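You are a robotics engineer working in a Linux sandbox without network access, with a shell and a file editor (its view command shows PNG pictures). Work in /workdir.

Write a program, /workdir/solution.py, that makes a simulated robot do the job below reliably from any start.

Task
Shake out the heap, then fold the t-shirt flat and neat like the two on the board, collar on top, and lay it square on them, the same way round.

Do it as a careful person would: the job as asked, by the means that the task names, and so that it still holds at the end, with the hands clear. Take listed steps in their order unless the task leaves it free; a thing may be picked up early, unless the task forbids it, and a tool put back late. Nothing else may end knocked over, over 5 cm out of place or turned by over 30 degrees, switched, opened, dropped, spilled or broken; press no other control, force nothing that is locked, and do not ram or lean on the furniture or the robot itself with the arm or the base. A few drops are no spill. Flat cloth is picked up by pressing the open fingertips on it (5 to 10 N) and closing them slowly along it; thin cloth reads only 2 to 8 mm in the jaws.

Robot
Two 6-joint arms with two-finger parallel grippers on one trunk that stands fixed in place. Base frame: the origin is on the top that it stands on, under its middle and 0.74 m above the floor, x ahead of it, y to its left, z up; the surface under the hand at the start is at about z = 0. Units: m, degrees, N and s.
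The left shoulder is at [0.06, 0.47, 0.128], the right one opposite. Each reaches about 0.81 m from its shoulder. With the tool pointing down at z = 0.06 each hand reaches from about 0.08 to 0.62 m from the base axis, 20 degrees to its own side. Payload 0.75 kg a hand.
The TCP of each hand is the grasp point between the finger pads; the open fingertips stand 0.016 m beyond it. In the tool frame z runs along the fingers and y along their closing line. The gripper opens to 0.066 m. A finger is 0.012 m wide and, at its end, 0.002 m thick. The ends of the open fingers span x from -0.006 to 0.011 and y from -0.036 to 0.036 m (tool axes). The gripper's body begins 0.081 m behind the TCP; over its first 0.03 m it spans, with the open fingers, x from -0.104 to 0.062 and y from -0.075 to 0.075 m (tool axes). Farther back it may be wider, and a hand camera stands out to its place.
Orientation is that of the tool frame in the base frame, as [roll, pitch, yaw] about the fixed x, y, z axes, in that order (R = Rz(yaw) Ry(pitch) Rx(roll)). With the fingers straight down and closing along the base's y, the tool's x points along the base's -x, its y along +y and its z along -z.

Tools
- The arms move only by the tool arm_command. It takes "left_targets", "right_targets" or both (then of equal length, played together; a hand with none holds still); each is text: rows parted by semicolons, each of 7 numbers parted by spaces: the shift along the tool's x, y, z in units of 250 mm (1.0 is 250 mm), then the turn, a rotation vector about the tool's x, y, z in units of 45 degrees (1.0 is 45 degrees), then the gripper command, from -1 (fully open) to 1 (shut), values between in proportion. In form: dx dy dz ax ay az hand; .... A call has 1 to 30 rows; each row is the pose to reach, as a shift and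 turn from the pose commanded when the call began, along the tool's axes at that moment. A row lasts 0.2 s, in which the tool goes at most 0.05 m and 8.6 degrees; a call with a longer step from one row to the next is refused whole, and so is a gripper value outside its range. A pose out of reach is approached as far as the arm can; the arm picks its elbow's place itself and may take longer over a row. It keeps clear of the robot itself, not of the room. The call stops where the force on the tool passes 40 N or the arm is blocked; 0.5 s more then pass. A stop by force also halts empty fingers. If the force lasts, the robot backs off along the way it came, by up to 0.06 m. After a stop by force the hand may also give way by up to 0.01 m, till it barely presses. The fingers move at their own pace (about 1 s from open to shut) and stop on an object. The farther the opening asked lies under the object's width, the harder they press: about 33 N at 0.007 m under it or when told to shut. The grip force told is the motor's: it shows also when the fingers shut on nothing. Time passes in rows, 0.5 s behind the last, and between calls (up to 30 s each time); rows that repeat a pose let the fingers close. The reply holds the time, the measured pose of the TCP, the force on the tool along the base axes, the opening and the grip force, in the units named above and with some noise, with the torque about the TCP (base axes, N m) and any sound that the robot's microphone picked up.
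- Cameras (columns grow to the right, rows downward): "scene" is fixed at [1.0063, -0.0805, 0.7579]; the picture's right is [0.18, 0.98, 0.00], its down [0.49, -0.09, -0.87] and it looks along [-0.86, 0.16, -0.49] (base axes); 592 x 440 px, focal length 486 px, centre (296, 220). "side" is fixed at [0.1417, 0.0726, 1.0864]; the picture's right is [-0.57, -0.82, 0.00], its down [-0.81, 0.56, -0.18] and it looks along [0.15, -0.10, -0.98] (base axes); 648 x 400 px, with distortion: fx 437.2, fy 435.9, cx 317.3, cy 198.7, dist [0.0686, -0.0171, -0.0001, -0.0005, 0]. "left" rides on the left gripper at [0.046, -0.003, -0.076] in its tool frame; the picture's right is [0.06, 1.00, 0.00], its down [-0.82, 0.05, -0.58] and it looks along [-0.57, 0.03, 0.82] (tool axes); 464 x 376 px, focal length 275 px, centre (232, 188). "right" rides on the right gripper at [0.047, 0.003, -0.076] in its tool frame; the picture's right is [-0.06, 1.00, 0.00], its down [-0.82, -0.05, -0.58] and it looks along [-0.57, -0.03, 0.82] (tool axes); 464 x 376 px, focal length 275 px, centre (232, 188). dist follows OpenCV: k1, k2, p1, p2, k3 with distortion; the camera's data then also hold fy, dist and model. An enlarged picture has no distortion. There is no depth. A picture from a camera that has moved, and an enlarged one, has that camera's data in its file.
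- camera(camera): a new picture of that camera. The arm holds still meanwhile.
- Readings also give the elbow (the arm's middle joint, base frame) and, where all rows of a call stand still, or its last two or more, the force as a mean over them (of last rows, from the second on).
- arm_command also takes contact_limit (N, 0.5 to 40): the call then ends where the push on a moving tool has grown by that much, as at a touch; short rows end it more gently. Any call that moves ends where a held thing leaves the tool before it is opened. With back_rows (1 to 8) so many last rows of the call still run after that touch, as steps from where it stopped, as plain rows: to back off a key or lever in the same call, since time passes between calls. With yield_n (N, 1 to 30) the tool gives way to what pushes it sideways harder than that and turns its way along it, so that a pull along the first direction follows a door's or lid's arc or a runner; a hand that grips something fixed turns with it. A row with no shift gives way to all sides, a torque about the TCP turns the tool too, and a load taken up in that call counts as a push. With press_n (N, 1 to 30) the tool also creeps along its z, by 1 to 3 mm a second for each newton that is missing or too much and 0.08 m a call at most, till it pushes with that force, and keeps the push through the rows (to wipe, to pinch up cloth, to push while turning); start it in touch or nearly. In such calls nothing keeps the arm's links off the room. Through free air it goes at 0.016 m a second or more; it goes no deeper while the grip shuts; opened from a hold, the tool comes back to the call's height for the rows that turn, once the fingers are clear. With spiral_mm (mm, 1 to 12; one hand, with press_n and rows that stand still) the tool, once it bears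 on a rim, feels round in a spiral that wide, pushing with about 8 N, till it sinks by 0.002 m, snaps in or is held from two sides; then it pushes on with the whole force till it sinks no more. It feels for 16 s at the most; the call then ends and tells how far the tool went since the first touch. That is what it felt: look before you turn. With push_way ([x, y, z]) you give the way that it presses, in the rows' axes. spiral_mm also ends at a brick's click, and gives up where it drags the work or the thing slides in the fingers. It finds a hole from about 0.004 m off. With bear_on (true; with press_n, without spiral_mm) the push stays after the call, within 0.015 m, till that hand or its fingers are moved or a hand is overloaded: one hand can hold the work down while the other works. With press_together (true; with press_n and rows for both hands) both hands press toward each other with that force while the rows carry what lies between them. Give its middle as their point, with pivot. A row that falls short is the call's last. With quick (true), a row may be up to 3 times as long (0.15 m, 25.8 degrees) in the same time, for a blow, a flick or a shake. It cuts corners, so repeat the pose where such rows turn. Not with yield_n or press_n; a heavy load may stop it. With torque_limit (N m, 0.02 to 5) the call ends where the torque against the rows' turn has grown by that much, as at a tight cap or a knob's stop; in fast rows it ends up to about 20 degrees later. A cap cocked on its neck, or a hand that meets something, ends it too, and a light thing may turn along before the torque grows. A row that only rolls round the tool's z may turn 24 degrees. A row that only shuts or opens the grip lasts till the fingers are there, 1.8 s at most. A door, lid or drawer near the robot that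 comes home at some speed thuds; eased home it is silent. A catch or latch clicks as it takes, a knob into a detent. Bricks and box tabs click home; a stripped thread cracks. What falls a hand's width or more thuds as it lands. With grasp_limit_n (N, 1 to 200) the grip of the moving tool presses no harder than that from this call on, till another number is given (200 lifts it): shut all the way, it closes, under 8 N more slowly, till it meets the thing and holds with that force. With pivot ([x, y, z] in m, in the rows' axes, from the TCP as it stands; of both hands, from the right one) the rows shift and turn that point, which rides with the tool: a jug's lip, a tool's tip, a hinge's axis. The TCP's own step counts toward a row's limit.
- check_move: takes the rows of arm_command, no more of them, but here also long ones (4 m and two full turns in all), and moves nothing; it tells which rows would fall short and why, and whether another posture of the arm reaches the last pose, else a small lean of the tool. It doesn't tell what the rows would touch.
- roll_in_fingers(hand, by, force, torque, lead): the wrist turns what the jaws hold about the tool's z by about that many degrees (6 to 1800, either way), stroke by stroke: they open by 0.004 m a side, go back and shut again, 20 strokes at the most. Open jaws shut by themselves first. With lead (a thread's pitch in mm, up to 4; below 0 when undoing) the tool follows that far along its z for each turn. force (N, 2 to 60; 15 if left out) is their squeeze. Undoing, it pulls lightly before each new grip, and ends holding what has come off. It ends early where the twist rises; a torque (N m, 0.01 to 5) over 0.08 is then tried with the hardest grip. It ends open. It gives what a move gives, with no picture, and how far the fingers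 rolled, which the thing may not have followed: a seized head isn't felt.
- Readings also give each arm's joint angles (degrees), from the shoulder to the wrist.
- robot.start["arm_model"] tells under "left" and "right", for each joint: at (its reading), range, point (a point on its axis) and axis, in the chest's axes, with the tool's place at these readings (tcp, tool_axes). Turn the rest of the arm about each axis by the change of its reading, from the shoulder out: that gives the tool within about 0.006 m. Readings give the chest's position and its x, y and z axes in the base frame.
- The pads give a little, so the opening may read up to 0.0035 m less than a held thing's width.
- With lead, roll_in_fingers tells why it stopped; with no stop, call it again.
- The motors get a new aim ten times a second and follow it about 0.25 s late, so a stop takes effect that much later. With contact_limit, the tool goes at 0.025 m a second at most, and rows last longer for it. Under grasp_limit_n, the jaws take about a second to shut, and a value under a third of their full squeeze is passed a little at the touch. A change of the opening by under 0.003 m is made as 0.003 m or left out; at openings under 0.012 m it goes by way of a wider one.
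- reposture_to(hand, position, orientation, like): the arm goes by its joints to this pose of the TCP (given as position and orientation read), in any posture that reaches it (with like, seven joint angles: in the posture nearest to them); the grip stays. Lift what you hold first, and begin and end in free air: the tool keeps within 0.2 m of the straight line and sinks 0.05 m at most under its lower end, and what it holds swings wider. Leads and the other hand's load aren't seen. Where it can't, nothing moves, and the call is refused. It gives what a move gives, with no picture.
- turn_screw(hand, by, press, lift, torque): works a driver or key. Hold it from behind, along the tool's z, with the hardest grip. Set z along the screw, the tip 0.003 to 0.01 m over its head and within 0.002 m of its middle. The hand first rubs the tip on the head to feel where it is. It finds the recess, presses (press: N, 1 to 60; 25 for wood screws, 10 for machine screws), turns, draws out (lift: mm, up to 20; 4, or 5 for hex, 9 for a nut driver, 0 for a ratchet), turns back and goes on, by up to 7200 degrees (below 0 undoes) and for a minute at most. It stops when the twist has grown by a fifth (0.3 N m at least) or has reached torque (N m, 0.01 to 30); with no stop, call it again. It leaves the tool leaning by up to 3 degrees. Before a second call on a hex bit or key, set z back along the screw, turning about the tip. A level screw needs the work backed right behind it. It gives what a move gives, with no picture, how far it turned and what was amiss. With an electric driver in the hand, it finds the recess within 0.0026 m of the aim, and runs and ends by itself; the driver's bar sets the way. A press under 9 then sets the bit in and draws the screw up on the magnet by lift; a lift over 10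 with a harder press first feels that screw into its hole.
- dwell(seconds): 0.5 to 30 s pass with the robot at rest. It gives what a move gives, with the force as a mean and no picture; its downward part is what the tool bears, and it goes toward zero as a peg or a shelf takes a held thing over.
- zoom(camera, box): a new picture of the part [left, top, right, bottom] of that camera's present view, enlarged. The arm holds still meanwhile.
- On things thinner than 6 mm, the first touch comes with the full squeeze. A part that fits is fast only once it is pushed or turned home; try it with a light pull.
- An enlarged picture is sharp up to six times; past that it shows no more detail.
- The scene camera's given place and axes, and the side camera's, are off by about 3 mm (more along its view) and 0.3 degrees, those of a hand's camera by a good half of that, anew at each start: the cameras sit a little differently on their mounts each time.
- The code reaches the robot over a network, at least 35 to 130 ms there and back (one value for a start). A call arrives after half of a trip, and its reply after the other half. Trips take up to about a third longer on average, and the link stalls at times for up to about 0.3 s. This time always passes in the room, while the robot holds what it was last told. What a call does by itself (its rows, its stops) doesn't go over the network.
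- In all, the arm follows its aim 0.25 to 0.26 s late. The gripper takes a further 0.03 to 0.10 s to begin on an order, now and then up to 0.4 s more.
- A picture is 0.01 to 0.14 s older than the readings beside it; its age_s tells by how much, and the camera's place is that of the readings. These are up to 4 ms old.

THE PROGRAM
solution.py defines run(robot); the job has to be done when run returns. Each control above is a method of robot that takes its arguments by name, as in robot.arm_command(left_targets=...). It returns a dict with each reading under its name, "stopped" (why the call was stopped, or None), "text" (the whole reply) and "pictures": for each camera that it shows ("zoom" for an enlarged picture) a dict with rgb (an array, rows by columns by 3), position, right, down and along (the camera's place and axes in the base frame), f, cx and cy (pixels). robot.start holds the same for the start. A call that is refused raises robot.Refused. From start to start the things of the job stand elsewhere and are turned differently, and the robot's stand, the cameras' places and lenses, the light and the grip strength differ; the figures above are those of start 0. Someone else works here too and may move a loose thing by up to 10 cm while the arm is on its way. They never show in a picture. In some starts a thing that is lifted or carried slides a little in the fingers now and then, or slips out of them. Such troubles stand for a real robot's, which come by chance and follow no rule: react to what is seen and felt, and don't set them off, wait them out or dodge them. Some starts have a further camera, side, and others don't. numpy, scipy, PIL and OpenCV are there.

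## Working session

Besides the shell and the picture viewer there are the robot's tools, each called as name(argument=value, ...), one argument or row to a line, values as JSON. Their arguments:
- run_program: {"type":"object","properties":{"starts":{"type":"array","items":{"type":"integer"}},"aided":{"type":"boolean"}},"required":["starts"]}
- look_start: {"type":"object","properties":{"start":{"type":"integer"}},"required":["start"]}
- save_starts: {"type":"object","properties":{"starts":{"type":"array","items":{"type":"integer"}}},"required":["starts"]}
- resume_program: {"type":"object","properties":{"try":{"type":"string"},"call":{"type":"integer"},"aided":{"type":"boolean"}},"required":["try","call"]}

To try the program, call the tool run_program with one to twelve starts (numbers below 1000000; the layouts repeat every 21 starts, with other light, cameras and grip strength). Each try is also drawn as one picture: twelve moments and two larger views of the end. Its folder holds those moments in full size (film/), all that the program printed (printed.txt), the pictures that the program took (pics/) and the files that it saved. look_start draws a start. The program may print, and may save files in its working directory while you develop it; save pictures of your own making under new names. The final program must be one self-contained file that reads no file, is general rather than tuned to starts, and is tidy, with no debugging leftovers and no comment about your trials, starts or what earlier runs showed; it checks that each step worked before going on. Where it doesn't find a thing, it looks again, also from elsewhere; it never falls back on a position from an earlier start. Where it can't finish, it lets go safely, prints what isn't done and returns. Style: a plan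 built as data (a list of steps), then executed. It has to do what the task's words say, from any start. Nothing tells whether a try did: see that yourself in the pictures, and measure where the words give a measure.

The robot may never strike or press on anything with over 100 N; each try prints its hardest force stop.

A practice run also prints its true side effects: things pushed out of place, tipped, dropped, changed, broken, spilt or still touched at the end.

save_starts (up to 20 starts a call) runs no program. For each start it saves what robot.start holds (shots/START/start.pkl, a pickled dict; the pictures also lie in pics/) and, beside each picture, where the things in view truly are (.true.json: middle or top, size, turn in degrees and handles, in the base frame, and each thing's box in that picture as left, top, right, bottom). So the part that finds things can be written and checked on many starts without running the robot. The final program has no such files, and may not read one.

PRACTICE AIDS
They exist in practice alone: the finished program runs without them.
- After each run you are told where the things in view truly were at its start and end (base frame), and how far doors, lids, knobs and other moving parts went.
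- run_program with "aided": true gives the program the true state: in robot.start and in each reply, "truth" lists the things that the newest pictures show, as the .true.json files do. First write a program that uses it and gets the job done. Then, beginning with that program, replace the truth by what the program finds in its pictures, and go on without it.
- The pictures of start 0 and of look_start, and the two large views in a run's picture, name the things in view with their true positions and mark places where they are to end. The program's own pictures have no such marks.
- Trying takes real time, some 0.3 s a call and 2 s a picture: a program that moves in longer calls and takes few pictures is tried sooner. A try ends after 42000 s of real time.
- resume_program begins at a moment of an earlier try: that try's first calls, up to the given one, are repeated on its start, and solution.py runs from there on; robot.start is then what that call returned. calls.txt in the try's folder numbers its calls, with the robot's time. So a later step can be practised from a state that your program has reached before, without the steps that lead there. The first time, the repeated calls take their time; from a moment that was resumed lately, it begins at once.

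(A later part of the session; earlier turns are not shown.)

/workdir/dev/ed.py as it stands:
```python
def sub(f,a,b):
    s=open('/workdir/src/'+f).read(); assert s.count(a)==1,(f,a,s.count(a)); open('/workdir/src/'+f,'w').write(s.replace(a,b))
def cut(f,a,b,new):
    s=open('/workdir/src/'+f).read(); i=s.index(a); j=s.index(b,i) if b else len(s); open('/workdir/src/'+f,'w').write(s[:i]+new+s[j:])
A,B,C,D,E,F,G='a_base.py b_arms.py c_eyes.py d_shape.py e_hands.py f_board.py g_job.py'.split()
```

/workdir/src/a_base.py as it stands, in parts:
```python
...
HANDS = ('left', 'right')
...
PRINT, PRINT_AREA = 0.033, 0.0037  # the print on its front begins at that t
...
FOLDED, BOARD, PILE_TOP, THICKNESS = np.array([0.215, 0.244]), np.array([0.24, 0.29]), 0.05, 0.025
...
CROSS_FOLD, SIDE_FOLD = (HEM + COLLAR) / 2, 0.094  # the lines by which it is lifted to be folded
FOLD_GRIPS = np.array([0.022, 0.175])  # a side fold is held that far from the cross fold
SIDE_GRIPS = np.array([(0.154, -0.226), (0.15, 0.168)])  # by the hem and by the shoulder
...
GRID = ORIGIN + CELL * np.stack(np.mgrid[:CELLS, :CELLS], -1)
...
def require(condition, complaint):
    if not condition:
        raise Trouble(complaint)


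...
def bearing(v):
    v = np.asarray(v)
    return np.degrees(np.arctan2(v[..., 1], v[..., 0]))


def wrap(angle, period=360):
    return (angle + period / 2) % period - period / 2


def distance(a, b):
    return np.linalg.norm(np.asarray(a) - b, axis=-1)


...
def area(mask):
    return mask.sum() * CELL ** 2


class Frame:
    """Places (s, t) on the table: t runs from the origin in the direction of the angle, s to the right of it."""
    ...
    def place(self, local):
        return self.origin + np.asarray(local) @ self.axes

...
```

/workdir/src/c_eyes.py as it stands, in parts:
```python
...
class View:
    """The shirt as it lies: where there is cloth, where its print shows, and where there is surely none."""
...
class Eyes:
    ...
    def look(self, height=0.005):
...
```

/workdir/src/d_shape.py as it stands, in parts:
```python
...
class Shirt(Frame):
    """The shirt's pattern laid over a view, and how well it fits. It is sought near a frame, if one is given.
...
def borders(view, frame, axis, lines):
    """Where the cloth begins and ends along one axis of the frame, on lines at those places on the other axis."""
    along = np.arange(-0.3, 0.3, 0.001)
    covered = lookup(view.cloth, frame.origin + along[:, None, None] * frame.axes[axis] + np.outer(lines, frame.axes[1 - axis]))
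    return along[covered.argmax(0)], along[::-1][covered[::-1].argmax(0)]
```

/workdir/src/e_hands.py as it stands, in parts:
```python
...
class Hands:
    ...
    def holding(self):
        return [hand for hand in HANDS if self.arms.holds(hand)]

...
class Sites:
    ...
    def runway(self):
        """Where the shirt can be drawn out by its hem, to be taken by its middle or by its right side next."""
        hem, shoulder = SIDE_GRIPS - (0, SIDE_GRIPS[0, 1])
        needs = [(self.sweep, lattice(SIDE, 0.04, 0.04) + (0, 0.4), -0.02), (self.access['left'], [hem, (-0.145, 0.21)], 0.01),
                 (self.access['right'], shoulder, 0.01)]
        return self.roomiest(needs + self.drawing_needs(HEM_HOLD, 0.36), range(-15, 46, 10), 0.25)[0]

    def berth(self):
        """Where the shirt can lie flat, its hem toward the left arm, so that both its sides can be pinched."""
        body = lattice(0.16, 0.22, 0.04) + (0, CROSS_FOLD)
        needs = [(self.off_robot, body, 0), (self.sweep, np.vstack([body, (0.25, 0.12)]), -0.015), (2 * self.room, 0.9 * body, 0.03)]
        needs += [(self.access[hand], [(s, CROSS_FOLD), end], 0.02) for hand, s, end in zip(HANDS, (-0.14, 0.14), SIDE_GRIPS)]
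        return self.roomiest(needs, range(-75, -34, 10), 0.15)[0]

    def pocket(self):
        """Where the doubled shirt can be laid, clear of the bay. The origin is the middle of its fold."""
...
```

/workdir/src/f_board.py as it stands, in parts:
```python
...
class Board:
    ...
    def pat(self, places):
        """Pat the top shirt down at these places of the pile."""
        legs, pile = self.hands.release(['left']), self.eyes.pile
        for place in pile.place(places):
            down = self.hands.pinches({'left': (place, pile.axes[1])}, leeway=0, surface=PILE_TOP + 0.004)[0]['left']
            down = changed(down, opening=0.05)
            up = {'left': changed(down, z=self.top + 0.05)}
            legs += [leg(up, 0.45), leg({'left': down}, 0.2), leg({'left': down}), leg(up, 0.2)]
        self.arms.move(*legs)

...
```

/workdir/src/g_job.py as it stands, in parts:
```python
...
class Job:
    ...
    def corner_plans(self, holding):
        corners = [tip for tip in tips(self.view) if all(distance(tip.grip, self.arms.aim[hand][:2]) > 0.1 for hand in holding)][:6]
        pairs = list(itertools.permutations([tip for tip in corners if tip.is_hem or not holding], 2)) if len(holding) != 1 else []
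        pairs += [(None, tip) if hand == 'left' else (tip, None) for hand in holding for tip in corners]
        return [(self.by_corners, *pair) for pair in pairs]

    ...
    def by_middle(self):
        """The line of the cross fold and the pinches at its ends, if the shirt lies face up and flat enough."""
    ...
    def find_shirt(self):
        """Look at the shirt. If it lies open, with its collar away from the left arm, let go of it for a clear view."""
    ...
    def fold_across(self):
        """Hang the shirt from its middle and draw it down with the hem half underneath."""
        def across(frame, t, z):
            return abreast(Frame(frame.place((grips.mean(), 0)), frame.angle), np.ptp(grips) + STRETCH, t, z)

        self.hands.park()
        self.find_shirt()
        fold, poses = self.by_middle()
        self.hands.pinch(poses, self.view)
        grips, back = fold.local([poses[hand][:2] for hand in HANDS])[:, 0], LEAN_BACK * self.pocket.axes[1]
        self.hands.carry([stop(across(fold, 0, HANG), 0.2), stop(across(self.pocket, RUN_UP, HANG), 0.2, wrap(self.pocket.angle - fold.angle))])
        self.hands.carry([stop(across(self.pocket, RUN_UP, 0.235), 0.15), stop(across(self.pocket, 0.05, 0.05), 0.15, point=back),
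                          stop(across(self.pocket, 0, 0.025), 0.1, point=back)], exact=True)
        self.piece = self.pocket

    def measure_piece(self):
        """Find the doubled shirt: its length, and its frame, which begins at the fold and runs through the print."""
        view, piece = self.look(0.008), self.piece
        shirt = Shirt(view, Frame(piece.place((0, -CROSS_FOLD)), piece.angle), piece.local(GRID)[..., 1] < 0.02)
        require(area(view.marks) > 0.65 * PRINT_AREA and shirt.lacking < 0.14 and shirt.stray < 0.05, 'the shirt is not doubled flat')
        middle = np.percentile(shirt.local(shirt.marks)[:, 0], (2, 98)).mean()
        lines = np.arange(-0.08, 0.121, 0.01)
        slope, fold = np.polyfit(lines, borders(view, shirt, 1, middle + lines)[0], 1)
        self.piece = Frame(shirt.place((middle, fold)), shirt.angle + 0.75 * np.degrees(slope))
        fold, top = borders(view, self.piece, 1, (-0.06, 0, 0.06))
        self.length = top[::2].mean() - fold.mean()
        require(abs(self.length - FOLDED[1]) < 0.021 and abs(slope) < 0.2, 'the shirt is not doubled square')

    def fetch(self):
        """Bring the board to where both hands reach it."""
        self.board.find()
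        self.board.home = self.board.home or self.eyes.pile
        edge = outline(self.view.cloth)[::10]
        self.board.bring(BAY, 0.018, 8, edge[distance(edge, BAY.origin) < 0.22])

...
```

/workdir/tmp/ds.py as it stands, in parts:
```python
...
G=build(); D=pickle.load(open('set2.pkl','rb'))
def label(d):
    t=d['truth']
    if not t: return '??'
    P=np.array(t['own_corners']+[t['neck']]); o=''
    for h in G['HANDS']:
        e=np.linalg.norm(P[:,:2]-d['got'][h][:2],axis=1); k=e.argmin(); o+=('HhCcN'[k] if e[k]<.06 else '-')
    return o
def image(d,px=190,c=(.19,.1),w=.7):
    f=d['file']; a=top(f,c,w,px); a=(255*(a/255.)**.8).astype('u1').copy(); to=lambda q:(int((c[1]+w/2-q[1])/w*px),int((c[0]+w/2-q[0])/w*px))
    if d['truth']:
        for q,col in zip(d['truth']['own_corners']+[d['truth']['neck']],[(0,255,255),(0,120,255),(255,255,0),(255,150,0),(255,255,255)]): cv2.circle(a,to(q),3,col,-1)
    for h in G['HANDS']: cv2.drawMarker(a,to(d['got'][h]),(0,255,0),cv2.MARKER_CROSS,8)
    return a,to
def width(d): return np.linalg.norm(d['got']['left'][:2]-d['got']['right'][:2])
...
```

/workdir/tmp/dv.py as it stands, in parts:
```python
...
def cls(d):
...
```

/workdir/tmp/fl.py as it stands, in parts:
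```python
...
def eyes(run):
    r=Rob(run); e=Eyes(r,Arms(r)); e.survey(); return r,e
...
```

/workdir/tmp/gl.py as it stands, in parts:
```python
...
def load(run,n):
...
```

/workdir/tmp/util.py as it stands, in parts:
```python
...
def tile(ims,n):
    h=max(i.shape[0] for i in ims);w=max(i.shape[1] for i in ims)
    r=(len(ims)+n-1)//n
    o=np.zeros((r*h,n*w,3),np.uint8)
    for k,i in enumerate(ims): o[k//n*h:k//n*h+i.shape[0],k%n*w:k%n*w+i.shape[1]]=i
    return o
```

```bash
cd /workdir; cat > tmp/edit1.py <<'EOF'
from ed import *
sub(A,"FOLD_GRIPS = np.array([0.022, 0.175])","FOLD_GRIPS = np.array([0.022, 0.17])")
sub(F,"leeway=0, surface=PILE_TOP + 0.004)","leeway=0, surface=PILE_TOP)")
s=open('/workdir/src/'+D).read().rstrip('\n')+'''


def lettering(marks, about):
    """The frame of the straight line of letters at the top of the print, which is turned by about that angle."""
    def line(angle):
        local = Frame((0, 0), angle).local(marks)
        return local[local[:, 1] >= np.median(local[:, 1])]

    angle = min(about + np.arange(-40, 40.1, 0.5), key=lambda angle: line(angle)[:, 1].std())
    return Frame(Frame((0, 0), angle).place(np.percentile(line(angle), (2, 98), axis=0).mean(0)), angle)
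'''
open('/workdir/src/'+D,'w').write(s)
cut(G,"    def measure_piece(self):","    def fetch(self):",'''    def measure_piece(self):
        """Find the doubled shirt: its length, and its frame, which begins at the fold and runs through the print."""
        view, lines = self.look(0.008), np.arange(-0.05, 0.111, 0.01)
        require(area(view.marks) > 0.65 * PRINT_AREA, 'the front of the shirt does not show')
        name = lettering(GRID[view.marks], self.pocket.angle)
        skew = np.degrees(np.polyfit(lines, borders(view, name, 1, lines)[0], 1)[0])
        frame = Frame(name.origin, name.angle + skew / 2)
        fold, top = borders(view, frame, 1, (-0.055, 0.055)).mean(1)
        self.piece, self.length = Frame(frame.place((0, fold)), frame.angle), top - fold
        require(abs(self.length - FOLDED[1]) < 0.022 and abs(skew) < 14, 'the shirt is not doubled square')
        require(borders(view, self.piece, 0, FOLD_GRIPS)[1].min() > SIDE_FOLD + 0.025, 'the side of the shirt is not spread')

''')
sub(G,"        self.piece = self.pocket\n","")
sub(D,"    return along[covered.argmax(0)], along[::-1][covered[::-1].argmax(0)]","    return np.array([along[covered.argmax(0)], along[::-1][covered[::-1].argmax(0)]])")
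EOF
PYTHONPATH=dev python tmp/edit1.py; cd tmp; cat pm2.py; cat rep.py
```

```text
from rep import *
G=build(); globals().update({k:G[k] for k in 'GRID Frame bearing distance area Shirt borders wrap'.split()})
import re
ims=[]; G['require']=lambda c,m:c or print('  !',m)
for s in sys.argv[2:]:
    R=Rep(G,f'{sys.argv[1]}_start{s}'); L=open(f'/workdir/runs/{R.run}/log.txt').read()
    m=re.findall(r'(\[[^]]*\]) (\S+)',re.search('SITES.*',L)[0])[-1]; J=G['Job'].__new__(G['Job']); J.pocket=Frame(eval(m[0]),float(m[1]))
    for n,(cam,f) in R.files.items():
        if cam=='side' and 'look/look' in R.where[n] and any(c[1]=='zside' and n<c[0]<=n+2 for c in calls(R.run)):
            v=R.at(n).eyes.look(.008); T=R.truth.get(n+1) or R.truth[n-1]; J.look=lambda h:v; J.measure_piece(); F=J.piece; N=F.local(np.array(T['neck'][:2]))
            print(s,n,f'len {J.length:.3f} neck {N.round(3)} ang {F.angle-J.pocket.angle:.0f} o {J.pocket.local(F.origin).round(3)} right {borders(v,F,0,G["FOLD_GRIPS"])[1].round(3)} hems {F.local(np.array(T["own_corners"])[:2,:2]).round(2).tolist()}'); break
"""offline replay of saved pictures through src/: Rep(run).at(n) then use .eyes"""
from v import *
cv2.setNumThreads(1)
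def build(over={}):
    G={}
    for f in sorted(os.listdir('/workdir/src')):
        if f.endswith('.py'): exec(compile(open('/workdir/src/'+f).read(),f,'exec'),G)
    G.update(over); return G
class Rep:
    def __init__(s,G,run,survey=True):
        s.G,s.run=G,run; s.poses={}; s.aims={}; s.truth={}; cur={h:G['PARK'][h].copy() for h in G['HANDS']}; aim=dict(cur); n=0; s.where={}
        for l in open(f'/workdir/runs/{run}/log.txt'):
            m=re.match(r'\[(\d+) t=([\d.]+) .*?\] (\S+) (\S*)',l)
            if m: n=int(m[1]); s.poses[n]=cur=dict(cur); s.aims[n]=aim=dict(aim); s.where[n]=m[4]
            if 'TRUTH' in l: s.truth[n]=json.loads(l.split('TRUTH')[1])
            m=re.match(r'\s+([lr]) aim=(\[.*?\]) (\[.*?\]) got=(\[.*?\]) (\[.*?\])',l)
            if m: h='left' if m[1]=='l' else 'right'; cur[h]=np.array(eval(m[4])+eval(m[5])+[0]); aim[h]=np.array(eval(m[2])+eval(m[3])+[0])
        if os.path.exists(f'/workdir/runs/{run}/my002_side.png'): s.files={c[0]:(c[1],c[4]) for c in calls(run)}
        else:
            import rv; s.files={c[0]:(c[1],c[4]) for c in rv.calls(run)}
        s.start={'pictures':{'side':0,'scene':0}}; s.room=[]; s.eyes=G['Eyes'](s,s)
        if survey: s.at(min(s.files)); s.eyes.survey()
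    def at(s,n): s.n=n; s.aim=s.aims[n]; return s
    def measured(s,h): return s.poses[s.n][h]
    def camera(s,camera):
        n=next(k for k in sorted(s.files) if k>=s.n and s.files[k][0]==camera); p=pic(s.files[n][1])
        return {'pictures':{camera:{k:(np.array(v) if isinstance(v,list) else v) for k,v in p.items()}}}
```

```bash
cd /workdir/tmp; python pm2.py 016 21 22 23 26 28 29 31 39; cat ds.py dv.py po.py
```

```text
  ! the shirt is not doubled square
21 148 len 0.271 neck [-0.002  0.266] ang 9 o [ 0.007 -0.02 ] right [0.161 0.212] hems [[-0.01, 0.17], [0.16, 0.17]]
22 163 len 0.243 neck [-0.003  0.231] ang 2 o [ 0.011 -0.002] right [0.173 0.2  ] hems [[-0.14, 0.19], [0.14, 0.18]]
23 175 len 0.257 neck [0.018 0.258] ang -2 o [-0.012 -0.026] right [0.176 0.209] hems [[-0.14, 0.16], [0.13, 0.2]]
26 129 len 0.246 neck [-0.028  0.241] ang 5 o [ 0.026 -0.016] right [0.142 0.167] hems [[-0.07, 0.18], [0.11, 0.19]]
28 81 len 0.251 neck [-0.015  0.25 ] ang 4 o [-0.008 -0.008] right [0.167 0.212] hems [[-0.1, 0.16], [0.15, 0.19]]
29 136 len 0.260 neck [-0.009  0.271] ang -1 o [ 0.011 -0.03 ] right [0.147 0.186] hems [[-0.15, 0.15], [0.11, 0.2]]
31 89 len 0.252 neck [-0.025  0.226] ang 4 o [ 0.018 -0.033] right [0.145 0.208] hems [[-0.04, 0.16], [0.14, 0.12]]
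39 101 len 0.258 neck [-0.    0.26] ang 3 o [ 0.018 -0.011] right [0.159 0.204] hems [[-0.07, 0.16], [0.13, 0.17]]
from rep import *
import pickle
G=build(); D=pickle.load(open('set2.pkl','rb'))
def label(d):
    t=d['truth']
    if not t: return '??'
    P=np.array(t['own_corners']+[t['neck']]); o=''
    for h in G['HANDS']:
        e=np.linalg.norm(P[:,:2]-d['got'][h][:2],axis=1); k=e.argmin(); o+=('HhCcN'[k] if e[k]<.06 else '-')
    return o
def image(d,px=190,c=(.19,.1),w=.7):
    f=d['file']; a=top(f,c,w,px); a=(255*(a/255.)**.8).astype('u1').copy(); to=lambda q:(int((c[1]+w/2-q[1])/w*px),int((c[0]+w/2-q[0])/w*px))
    if d['truth']:
        for q,col in zip(d['truth']['own_corners']+[d['truth']['neck']],[(0,255,255),(0,120,255),(255,255,0),(255,150,0),(255,255,255)]): cv2.circle(a,to(q),3,col,-1)
    for h in G['HANDS']: cv2.drawMarker(a,to(d['got'][h]),(0,255,0),cv2.MARKER_CROSS,8)
    return a,to
def width(d): return np.linalg.norm(d['got']['left'][:2]-d['got']['right'][:2])
if __name__=='__main__':
    from collections import Counter
    print(D[0]['truth']); print(Counter(label(d) for d in D))
    seq={}
    for d in D: seq.setdefault(d['run'],[]).append(f"{label(d)}{width(d)*100:.0f}")
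    for k,v in seq.items(): print(k,*v)
from ds import *
def cls(d):
    l=label(d)
    if l in('Cc','cC'): return 'C'
    if l in('HC','hc'): return 'D'
    if l in('CH','ch'): return 'Dm'
    if l in('Hc','hC'): return 'S'
    if l in('Ch','cH'): return 'Sm'
    if l in('Hh','hH'): return 'H'
    if l in('HN','hN'): return 'N'
    if l in('NH','Nh'): return 'Nm'
    return l
if __name__=='__main__':
    ims=[]
    for k in sys.argv[1:]:
        for i,d in enumerate(D):
            if cls(d)==k or (k=='rest' and cls(d) not in 'C D Dm S Sm H N Nm'.split()):
                a,to=image(d,int(os.environ.get('PX',170))); cv2.putText(a,f"{i} {label(d)}{width(d)*100:.0f}",(2,12),0,.42,(0,255,255),1); ims.append(a)
    cv2.imwrite('o.png',tile(ims,int(os.environ.get('N',11)))[...,::-1]); print(len(ims))
from cl import *
import itertools
from collections import Counter
P=dict(H=(.154,-.206),C=(.245,.12),K=(.205,.06),N=(.054,.2),S=(.15,.168),W=(.154,-.11),M=(.07,-.206))
def value(a,b):
    (ka,sa),(kb,sb)=sorted((a,b)); k=(ka+kb).replace('K','C'); k=''.join(sorted(k)); x=sa!=sb
    return {('HH',1):1,('CC',1):.7,('CH',0):.6,('CH',1):.45,('HN',0):.4,('HN',1):.4,('HS',0):.6,('CS',1):.6,('HS',1):.4,('CM',0):.4,('CM',1):.4,('CW',1):.35}.get((k,x),.15)
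def V(d):
    v=View.__new__(View); v.cloth,v.bare,v.marks,v.table=d['cloth'],d['bare'],d['marks'],d['table']; v.middle=GRID[v.cloth].mean(0); return v
def hyps(d,names,ks,mixes,sh):
    l,r=(d['got'][h][:2] for h in HANDS); w=distance(l,r); F=Frame((l+r)/2,bearing(r-l)+90)
    cloth,bare=lookup(d['cloth'],F.place(Q)),lookup(d['bare'],F.place(Q)); out=[]; shape=(41,59)
    keys=[(k,s) for k in 'HCKNS' for s in(1,-1)]; KP=np.array([np.array(P[k])*(s,1) for k,s in keys])
    for a,b,side in itertools.product(names,names,(1,-1)):
        A=np.array(P[a]); B=np.array(P[b])*(side,1); L=distance(A,B)
        if L<w-.03 or L>w+.2: continue
        best=(-9,)
        for k,m,s in itertools.product(ks,mixes,sh):
            T=trailed(PAT,A,B,w,k,m)+(0,s); ij=np.rint((T-Q[0])/(Q[1,0]-Q[0,0],.0125)).astype(int); ok=(ij>=0).all(1)&(ij<shape[::-1]).all(1)
            M=np.zeros(shape,bool); M[ij[ok,1],ij[ok,0]]=1; M=(ndimage.binary_closing(M,np.ones((2,2)))|M).ravel()
            best=max(best,((M&cloth).sum()/(cloth.sum()+(M&bare).sum()),k,m,s))
        out.append(dict(score=best[0],a=a,b=b,held={'left':(a,1),'right':(b,side)},keys=keys,at=F.place(trailed(KP,A,B,w,*best[1:3])+(0,best[3]))))
    return out,F
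def truelab(d,p):
    T=np.array(d['truth']['own_corners']+[d['truth']['neck']])[:,:2]; e=distance(T,p)+[0,0,0,0,.02]; k=e.argmin()
    return [('H',1),('H',-1),('C',-1),('C',1),('N',1)][k] if e[k]<.07 else ('?',0)
def actions(d,F):
    T=[t for t in tips(V(d)) if F.local(t.place)[1]>.08 and min(distance(t.grip,d['got'][h][:2]) for h in HANDS)>.1]
    A=[{h:t} for h in HANDS for t in T if distance(t.grip,d['got'][G['other'](h)][:2])>.15]
    A+=[dict(left=a,right=b) for a in T for b in T if F.local(b.place)[0]-F.local(a.place)[0]>.15]
    return A
def choose(d,H,F,A,tau,prior,sig,far,unk):
    w=np.exp((np.array([h['score']-prior.get(h['a'],0)-prior.get(h['b'],0) for h in H]+[unk]))/tau); w/=w.sum(); best=(-9,None)
    for act in A:
        ev=0; hem=0
        for h,wi in zip(H,w):
            if wi<.01: continue
            hold=dict(h['held']); conf=1
            for hand,t in act.items():
                e=distance(h['at'],t.grip)+[0,0,0,0,.02,.02,.03,.03,.03,.03]; hold[hand]=h['keys'][e.argmin()]; conf*=np.exp(-(e.min()/sig)**2/2)
            v=value(*hold.values()); ev+=wi*conf*(v-.15); hem+=wi*conf*(v==1)
        ev+=far*np.mean([t.boldness*.5+F.local(t.place)[1] for t in act.values()])-.05*len(act)
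        if ev>best[0]: best=(ev,act,hem)
    return best
def evaluate(C,verbose=False,**kw):
    by={}; tot=[]
    for i,(d,(H,F,A)) in enumerate(zip(D,C)):
        if not A or cls(d)=='H': continue
        ev,act,hem=choose(d,H,F,A,**kw); hold={h:truelab(d,act[h].grip if h in act else d['got'][h][:2]) for h in HANDS}; v=value(*hold.values()); tot.append(v)
        by.setdefault(cls(d) if cls(d) in 'C D Dm S Sm H N Nm'.split() else 'rest',[]).append((v,f"{i}:{hold['left'][0]}{'x' if hold['left'][1]!=hold['right'][1] else '='}{hold['right'][0]}"+('!' if hem>.4 else '')))
    if verbose:
        for k,v in by.items(): print(k,f'{np.mean([x[0] for x in v]):.2f}',*[x[1] for x in v])
    return np.mean(tot)
def prep(*a):
    C=[]
    for d in D:
        H,F=hyps(d,*a); C.append((H,F,actions(d,F)))
    return C
if __name__=='__main__':
    C=prep('HCKNSWM',(0,.5,1),(.5,1),(0,-.02)); kw=dict(tau=.03,prior=dict(S=.03,W=.04,M=.04,K=.01),sig=.08,far=.2,unk=.6)
    print(evaluate(C,True,**kw))
    print('oracle',np.mean([max(value(*[truelab(d,a[h].grip if h in a else d['got'][h][:2]) for h in HANDS]) for a in c[2]) for d,c in zip(D,C) if c[2] and cls(d)!='H']))
```

```bash
cd /workdir/tmp; cat mkset.py; cat reh.py; cat ../sim/whole.py; sed -n 1,200p ../sim/h.py
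```

```text
from rep import *
import pickle
G=build(); out=[]
for run in sorted(os.listdir('/workdir/runs')):
    if run[:3] not in sys.argv[2:]: continue
    R=Rep(G,run)
    for n,(cam,f) in R.files.items():
        if cam=='side' and R.where[n].startswith(('spread/look','spread/sight','lay/look')) and max(R.aims[n][h][2] for h in G['HANDS'])<.1:
            try: v=R.at(n).eyes.look()
            except G['Trouble']: continue
            out.append(dict(run=run,n=n,cloth=v.cloth,bare=v.bare,marks=v.marks,table=v.table,aim=R.aim,got=R.poses[n],truth=R.truth.get(n+1) or R.truth.get(n-1),file=f,room=R.eyes.room.astype('f2')))
pickle.dump(out,open(sys.argv[1],'wb')); print(len(out))
"""rehearse all motions of fold stage without cloth"""
import sys,pickle,time,traceback,os; os.environ['OPENBLAS_NUM_THREADS']='1'; sys.path[:0]=['/workdir/sim']
from h import build
import numpy as np
PILES=[(-.30,.14,29),(-.215,.145,53),(-.22,.17,58),(-.24,.16,37),(-.34,.15,41),(-.27,.21,50),(-.27,.16,28),(-.33,.2,38),(-.27,.086,50),(-.3,.17,56),(-.3,.2,20),(-.3,.16,24),(-.28,.235,25),(-.29,.07,57),(-.24,.157,53),(-.2,.1,50),(-.27,.22,73),(-.34,.19,55),(-.255,.23,48),(-.33,.17,48),(-.31,.22,18)]
MODE=os.environ.get('MODE','cloth board'); NOISE=float(os.environ.get('NOISE',1))
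class Rob:
    def __init__(s,n): s.start=pickle.load(open(f"/workdir/shots/{n}/start.pkl",'rb'))
    def camera(s,camera): return s.start
def one(n):
    G=build(eval(os.environ.get('OVER','{}'))); out=[]; globals().update({k:G[k] for k in('Frame','HANDS','Trouble')})
    job=G['Job'](Rob(n)); A=job.arms; job.hands.park=lambda *a:0; job.survey(); del job.hands.park; S=job.sites; worst=[9,'']; room0=A.room; rows_n=[0]
    def send(rows,options):
        allr={h:rows.get(h,np.tile(A.aim[h],(len(next(iter(rows.values()))),1))) for h in HANDS}; rows_n[0]+=len(allr['left'])+1.5
        for nm,g in [(h,G['clearance'](h,rows[h],A.room)) for h in rows]+[('gap',G['gap_between'](allr))]:
            if g.min()<worst[0]: p=allr.get(nm,allr['left'])[g.argmin()]; worst[:]=g.min(),f"{nm[0]}:{[f.name for f in traceback.extract_stack()[-4:-2]]}{p[:3].round(2)}{p[3:6].round().astype(int)}".replace("'",'')
        for h,p in rows.items(): A.aim[h]=p[-1].copy()
        return True
    A.send=send; A.measured=lambda h:A.aim[h]; A.holds=lambda h:A.aim[h][6]==0; job.eyes.has_moved=lambda *a:False; job.eyes.look=lambda *a:type('V',(),{'cloth':0})
    job.view=None; ch=job.hands.cheapest; why=['']
    def ch2(o):
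        try: return ch(o)
        except Trouble:
            why[0]=' '.join(f"{h[0]}{p[0,:3].round(2)} {G['clearance'](h,p,A.room).max()*1000:.0f}/{G['clearance'](h,p,[]).max()*1000:.0f} r{abs(p[:,5]).min():.0f}" for h,(p,c) in o.items()); raise
    job.hands.cheapest=ch2
    rg=np.random.RandomState(n); x,y,a=PILES[n%21]; B=job.board; strokes=[0]
    def locate(e,m=0): job.eyes.note_pile(Frame(e.origin+rg.normal(0,.005,2)*NOISE,e.angle+rg.normal(0,2)*NOISE)); strokes[0]+=1; job.hands.park()
    B.locate=locate; B.find=lambda:job.eyes.note_pile(Frame((x,y),a)); job.inspect=lambda:0
    class Sh(Frame):
        face_up=True; lacking=0
        def grip(s,side,g,i): return s.place(g*(side,1))
    G['borders']=lambda v,f,axis,l:np.array([[-.168]*len(l),[.168]*len(l)] if axis==0 else [[-.22]*len(l),[.215]*len(l)])
    def stage(name,fn):
        worst[:]=9,''; rows_n[0]=0; strokes[0]=0
        try: fn(); job.hands.park(); out.append(f'{name} {worst[0]*1000:.0f}'+(worst[1] if worst[0]<0 else '')+(f' x{strokes[0]}' if strokes[0] else ''))
        except Trouble as e:
            w='/'.join([f.name for f in traceback.extract_tb(e.__traceback__)][2:5]); out.append(f'FAIL {name} {str(e)[-9:]} {w} {why[0]}'); A.aim.update({h:G['PARK'][h].copy() for h in HANDS})
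    f=job.berth
    def side(grip):
        job.shirt=Sh(f.origin,f.angle); c,poses,_,how=job.by_side(1,G[grip]); job.hands.pinch(poses,None); job.lay(*how)
    job.hands.park()
    if 'cloth' in MODE:
        stage('S',lambda:side('SHOULDER_GRIP')); stage('C',lambda:side('CUFF_GRIP'))
    job.shirt=Sh(f.origin,f.angle); job.ready=job.by_middle; job.length=.24; job.measure_piece=lambda:0; job.piece=job.pocket
    job.view=type('V',(),{'cloth':G['painted'](job.pocket.place([(-.168,0),(.168,0),(.168,.08),(.212,.055),(.265,.155),(.05,.24),(-.265,.155)]))})
    if 'cloth' in MODE: stage('X',job.fold_across)
    if 'board' in MODE: stage('fetch',job.fetch)
    else: B.home=Frame((x,y),a); job.eyes.note_pile(Frame(G['BAY'].origin+rg.uniform(-.014,.014,2)*NOISE,G['BAY'].angle+rg.uniform(-8,8)*NOISE))
    if 'cloth' in MODE: stage('Z',job.fold_sides)
    if 'board' in MODE: stage('back',job.put_back); out.append(f'{(job.eyes.pile.origin-B.home.origin).round(3)} {job.eyes.pile.angle-B.home.angle:.0f}')
    return f'{n} '+' | '.join(out)
if __name__=='__main__':
    from multiprocessing import Pool
    with Pool(2) as p: print('\n'.join(p.map(one,[int(a) for a in sys.argv[1:]] or range(21),1)))
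import sys,os
os.environ['OPENBLAS_NUM_THREADS']='1'
sys.path[:0]=['/workdir/sim','/workdir/tmp']
from fake import Fake
import numpy as np
os.makedirs('/workdir/tmp/w',exist_ok=True); os.chdir('/workdir/tmp/w'); G={}; exec(compile(open('/workdir/solution.py').read(),'solution.py','exec'),G)
G['HEAP_TOP']=.035; G['SETBACKS']=3
for a in sys.argv[3:]: k,v=a.split('=',1); G[k]=eval(v)
r=Fake(int(sys.argv[1]),int(sys.argv[2]),None,ghost=2,bend=.008,comp=.12)
def bring(B,goal,*a): r.move_pile(goal.origin,goal.angle-90); B.locate(goal)
G['Board'].bring=bring; G['Board'].find=lambda B:B.eyes.note_pile(G['Frame'](r.pile[:2],r.pyaw+90))
G['run'](r); print(r.notes,r.score())
"""stand-in harness: python h.py FIRST LAST flat|heap|strip start:seed ... [K=V ...]"""
import sys,os,time,traceback,pickle
os.environ['OPENBLAS_NUM_THREADS']='1'
sys.path[:0]=['/workdir/sim','/workdir/tmp']
import numpy as np,cv2
cv2.setNumThreads(1)
from fake import Fake
from util import tile
def build(over={}):
    G={}
    for f in sorted(os.listdir('/workdir/src')):
        if f.endswith('.py'): exec(compile(open('/workdir/src/'+f).read(),f,'exec'),G)
    G.update(over); return G
def play(start,seed,state,first,last,over={},cl={},film=False):
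    G=build(over); par=dict(bend=.008,comp=.12,shear=1.); par.update(cl)
    r=Fake(start,seed,None,film=film,**par); job=G['Job'](r); ims=[]; log=[]
    def snap(tag,c=(.13,.1),w=.8):
        a=r.top(c,w,over.get('PX',200)).copy(); cv2.putText(a,f'{start}:{seed} {tag} {r.t:.0f}',(2,11),0,.38,(255,255,0),1); ims.append(a)
    req=G['require']
    def soft(c,m):
        if not c and sys._getframe(1).f_code.co_name in('measure_piece','inspect') and not over.get('STRICT'): log.append('!'+m)
        else: req(c,m)
    G['require']=soft
    co=G['cheapest_of']
    def co2(plan,choices,*m):
        why=[]
        def p2(*c):
            try: o=plan(*c); why.append(round(float(o[0]),1)); return o
            except G['Trouble'] as e: why.append(str(e)[-14:]); raise
        try: return co(p2,choices,*m)
        finally:
            if over.get('WHY'): log.append([(i,w) for i,w in enumerate(why) if not isinstance(w,str)])
    G['cheapest_of']=co2
    ch=G['Hands'].cheapest
    def ch2(self,options):
        try: return ch(self,options)
        except G['Trouble']:
            if over.get('WHY',0)>1: log.append({h:(p[0,:3].round(2).tolist(),round(float(G['clearance'](h,p,self.arms.room).max()),3),round(float(abs(p[:,5]).min()))) for h,(p,c) in options.items()})
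            raise
    G['Hands'].cheapest=ch2
    bf=G['Job'].by_middle
    def bf2(self,*a):
        try: return bf(self,*a)
        except G['Trouble'] as e:
            if over.get('WHY'): log.append(f'mid:{str(e)[-12:]}')
            raise
    G['Job'].by_middle=bf2
    ca=G['Hands'].carry
    def ca2(self,*a,**k):
        ca(self,*a,**k)
        if over.get('CARRY_PIC') and sys._getframe(1).f_code.co_name.startswith('fold'): r.film,f=[],r.film; r.shot(); ims.append(r.film[0][1][10:210,20:220].copy()); r.film=f
    G['Hands'].carry=ca2
    rg=np.random.RandomState(seed+start); B=job.board
    B.find=lambda:job.eyes.note_pile(G['Frame'](r.pile[:2],r.pyaw+90))
    def bring(goal,*a):
        r.move_pile(goal.origin+rg.uniform(-.012,.012,2),goal.angle-90+rg.uniform(-6,6)); B.locate(goal)
        log.append(f"pile err {np.round((job.eyes.pile.origin-r.pile[:2])*1000)} {G['wrap'](job.eyes.pile.angle-r.pyaw-90):.1f}")
    B.bring=bring
    ho=G['Hands'].hoist
    def ho2(self,places):
        ho(self,places)
        if over.get('HANG_PIC'):
            log.append({h:[r.c.UV[list(a['att'])][:,:2].min(0).round(2).tolist(),r.c.UV[list(a['att'])][:,:2].max(0).round(2).tolist()] for h,a in r.A.items() if a['held']})
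            m=(r.A['left']['p']+r.A['right']['p'])/2; d=r.A['left']['p']-r.A['right']['p']; d[2]=0; d/=np.linalg.norm(d); al=np.cross([0,0,1],d); m[2]=.27
            ims.append(r.render(m-al*1.2,np.stack([d*-np.sign(np.cross([0,0,-1],al)@d)*-1,[0,0,-1],al],1),380,100,100,200,200).copy())
    G['Hands'].hoist=ho2
    for nm in('lay','trail'):
        def w(self,*a,_f=getattr(G['Job'],nm),_n=nm): _f(self,*a); snap(_n)
        setattr(G['Job'],nm,w)
    ok=True
    try:
        job.survey(); log.clear()
        if state is not None:
            state(r.c,job)
            for i in range(30): r.c.step()
            if first>1: job.view=job.eyes.look(); job.unseen=job.view.cloth&False; job.shirt=G['Shirt'](job.view,None,job.unseen)
        for i in range(first,last+1):
            name,fn,_=G['PLAN'][i]
            fn(job)
            if fn.__name__=='fold_sides': snap('end',r.pile[:2],.45); log.append(str(r.score()))
            elif fn.__name__=='fold_across': snap('across'); log.append(f'len {job.length:.3f}')
    except G['Trouble'] as e:
        ok=False; log.append('TROUBLE '+str(e)+' @'+'/'.join(f'{f.name}:{f.lineno}' for f in traceback.extract_tb(e.__traceback__)[1:])); snap('trouble')
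    return dict(ok=ok,log=log,ims=ims,r=r,job=job,G=G)
def parse(av):
    over={};cl={};jobs=[]
    for a in av:
        if '=' in a:
            k,v=a.split('='); (cl if k in('bend','mu','mug','th','shear','comp','slip','side','ghost','double') else over)[k]=eval(v)
        else: jobs.append(tuple(map(int,a.split(':'))))
    return over,cl,jobs
def one(a):
    (start,seed),first,last,mode,over,cl=a; t0=time.time(); rg=np.random.RandomState(seed)
    def flat(c,job):
        ang=[115,-60,25,205][seed%4]+rg.uniform(-8,8); c.flat([(.2,.12),(.2,.13),(.23,.17),(.2,.15)][seed%4],ang,up=bool(seed//4%2))
    try: o=play(start,seed,flat if mode=='flat' else None,first,last,over,cl,film=over.get('FILM',0))
    except Exception: return f'{start}:{seed} CRASH '+traceback.format_exc()[-700:],[],[]
    r=o['r']; return f"{start}:{seed} t={r.t:.0f} awake={r.awake:.0f} calls={r.calls} wall={time.time()-t0:.0f} {o['log']} {r.notes[:5]}",o['ims'],[a for t,a in r.film or []]
if __name__=='__main__':
    from multiprocessing import Pool
    first,last,mode=int(sys.argv[1]),int(sys.argv[2]),sys.argv[3]; over,cl,jobs=parse(sys.argv[4:])
    with Pool(2) as p: res=p.map(one,[(j,first,last,mode,over,cl) for j in jobs],1)
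    n=max(max(len(x[1]) for x in res),1); ims=[]
    for t,a,f in res: print(t); ims+=a+[np.zeros((1,1,3),'u1')]*(n-len(a))
    if n<=4: n*=2
    cv2.imwrite('/workdir/tmp/'+over.get('OUT','o')+'.png',tile(ims,n)[...,::-1])
    if res[0][2]: cv2.imwrite('/workdir/tmp/f.png',tile(res[0][2][:63],9)[...,::-1])
```

```bash
cd /workdir/tmp; cat > pol.py <<'EOF'
"""policy check on the dataset: python pol.py"""
from dv import *
import contextlib,traceback
from collections import Counter
globals().update({k:G[k] for k in 'GRID Frame bearing distance area Shirt HANDS Trouble View wrap'.split()})
JOBS={}
def job_for(run):
    if run not in JOBS:
        R=Rep(G,run); J=G['Job'].__new__(G['Job']); J.eyes=R.eyes; J.arms=R; J.hands=G['Hands'](R,R.eyes); J.missed=[]
        J.sites=G['Sites'](J.eyes); J.runway,J.berth,J.pocket=J.sites.runway(),J.sites.berth(),J.sites.pocket(); JOBS[run]=J
    return JOBS[run]
def truelab(d,p):
    T=np.array(d['truth']['own_corners']+[d['truth']['neck']])[:,:2]; e=distance(T,p[:2])+[0,0,0,0,.02]; k=e.argmin()
    return 'HhCcN'[k] if e[k]<.07 else '-'
def one(i):
    d=D[i]; J=job_for(d['run']); v=View.__new__(View); v.cloth,v.bare,v.marks,v.room,v.height=d['cloth'],d['bare'],d['marks'],J.eyes.room,.005; v.middle=GRID[v.cloth].mean(0)
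    A=J.arms; A.aim={h:np.r_[d['aim'][h][:6],0] for h in HANDS}; A.holds=lambda h:A.aim[h][6]==0
    l,r=(A.aim[h][:2] for h in HANDS); F=Frame((l+r)/2,bearing(r-l)+90); tail=np.sign(F.local(v.middle)[1])
    J.unseen=F.local(GRID)[...,1]*tail<.02; J.expected=None; J.side_lays=0; J.eyes.look=lambda *a:v
    def park(hands=HANDS):
        for h in hands: A.aim[h]=G['PARK'][h].copy()
    J.hands.park=park; J.find_shirt(); fit=Shirt(v,None,J.unseen); info=f"sh{fit.shown:.2f} l{fit.lacking:.2f} c{fit.covered:.2f} s{fit.stray:.2f} a{wrap(fit.angle):.0f}"; pts=[]
    try:
        try: f,poses=J.by_middle(); kind='MID'
        except Trouble:
            sides=[(J.by_side,s) for s in(-1,1) if J.shirt]
            poses,how=G['cheapest_of'](sides+J.corner_plans(J.hands.holding()))
            kind='SIDE%+d'%how[3] if how[0] is not None and how[0] is not J.runway else 'HEM' if how[0] is J.runway else 'far'
        res=''.join(truelab(d,poses[h] if h in poses else d['got'][h]) for h in HANDS); pts=[(h,p[:2]) for h,p in poses.items()]
    except Trouble as e: kind,res='none',''
    return i,cls(d),label(d),kind,res,len(pts),area(v.cloth),bool(J.shirt),info,pts
if __name__=='__main__':
    from multiprocessing import Pool
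    with Pool(2) as p: O=p.map(one,[i for i,d in enumerate(D) if d['truth']],8)
    pickle.dump(O,open('pol.pkl','wb')); by={}
    for o in O: by.setdefault(o[1] if o[1] in 'C D Dm S Sm H N Nm'.split() else 'rest',[]).append(f"{o[0]}:{o[3]}/{o[4]}{'*' if o[5]==2 else ''}{'o' if o[7] else ''}{'R' if o[6]<.05 else ''}")
    for k,v in by.items(): print(k,*v)
EOF
time python pol.py
```

```text
Nm 0:far/cH 1:HEM/hH 12:far/cH 19:HEM/Hh 29:far/ch 30:HEM/hH 48:HEM/Hh 49:HEM/hH 54:HEM/Hh 55:far/Nh 81:far/cH 91:HEM/-h 92:HEM/-H 127:far/CHR 138:far/CH
H 2:far/CH 22:far/hc 31:far/hc 40:far/hc 46:far/CH 50:HEM/cH 53:far/-h*o 58:far/CH 62:far/CH 70:far/CH 74:far/ch 104:far/H-*o 137:far/NH
N 3:far/hC 9:far/HN 10:SIDE+1/h-*o 15:HEM/Hh 26:HEM/h- 66:far/hc 80:SIDE+1/h-*o 84:far/hC 96:HEM/Hh 99:HEM/Hh 103:HEM/Hh 111:HEM/hH 135:SIDE+1/hC*o 136:HEM/hH
rest 4:far/hN 13:HEM/hH* 20:far/cC 32:far/C- 34:HEM/c- 37:HEM/Hh* 41:far/-H 42:far/-c 45:HEM/Hh 60:far/cC 64:HEM/cH 77:far/C- 78:far/NH 82:far/hc 85:far/hN 87:HEM/Hh 90:far/N- 93:far/-c 95:HEM/hH* 115:SIDE+1/h-*o 118:far/-c 119:far/CH 123:far/c- 128:far/Cc*o 131:HEM/h- 134:HEM/hC 139:far/NH 140:far/cH
Dm 5:HEM/hH 44:far/cC 51:HEM/hH 68:HEM/Hh 72:far/cH 105:far/Cc 116:far/Hh 125:far/NH 129:far/cC 133:SIDE+1/hC*o 142:far/Cc
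Sm 6:HEM/Hh 7:far/Nh 18:HEM/Hh 21:HEM/hH 33:far/CH 39:HEM/hH 43:HEM/hH*o 52:HEM/Hh 57:HEM/Hh 61:HEM/hH 69:HEM/hH 73:far/CH 117:far/CH 124:far/CH 126:far/CH 132:far/ch 141:far/CH
D 8:far/h- 16:far/cC 27:HEM/--* 63:far/Cc 67:far/-c 75:SIDE-1/Hc*o 83:far/Cc 88:far/HN 94:far/Cc 97:far/cC 100:far/cC 109:far/Cc 114:far/cC 120:far/Cc 121:far/Cc
C 11:HEM/Hh* 14:HEM/Hh* 17:HEM/hH* 24:HEM/hH* 25:HEM/hH* 35:HEM/hH* 38:HEM/Hh*o 56:HEM/Ch 65:HEM/hH* 76:HEM/Hh* 79:far/CH 86:HEM/Hc 98:HEM/hH* 101:HEM/Hh* 102:HEM/hH* 106:far/CHR 108:far/CH 110:HEM/hH* 113:HEM/Hh* 122:far/CH 130:far/HC 143:HEM/hH*
S 23:far/H- 28:SIDE+1/h-*o 36:far/H- 47:SIDE-1/Hc*o 59:far/hc 71:SIDE+1/h-*o 89:SIDE-1/H-*o 107:far/Cc 112:far/cC
real	0m50.711s
user	1m35.875s
sys	0m1.348s
```

```bash
cd /workdir/tmp; cat > polv.py <<'EOF'
from dv import *
O={o[0]:o for o in pickle.load(open('pol.pkl','rb'))}; ims=[]
for a in sys.argv[1:]:
    for i in ([int(a)] if a.isdigit() else [i for i,o in O.items() if o[1]==a]):
        d=D[i]; o=O[i]; im,to=image(d,int(os.environ.get('PX',230)))
        cv2.putText(im,f"{i} {label(d)}{width(d)*100:.0f} {o[3]} A{o[6]*100:.1f}",(2,12),0,.42,(0,255,255),1); cv2.putText(im,o[8],(2,26),0,.38,(0,255,0),1)
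        for h,p in o[9]: cv2.circle(im,to(p),6,(0,255,0) if h=='left' else (0,0,255),2)
        ims.append(im)
cv2.imwrite('o.png',tile(ims,int(os.environ.get('N',7)))[...,::-1])
EOF
python polv.py H S
```

```text
(no output)
```

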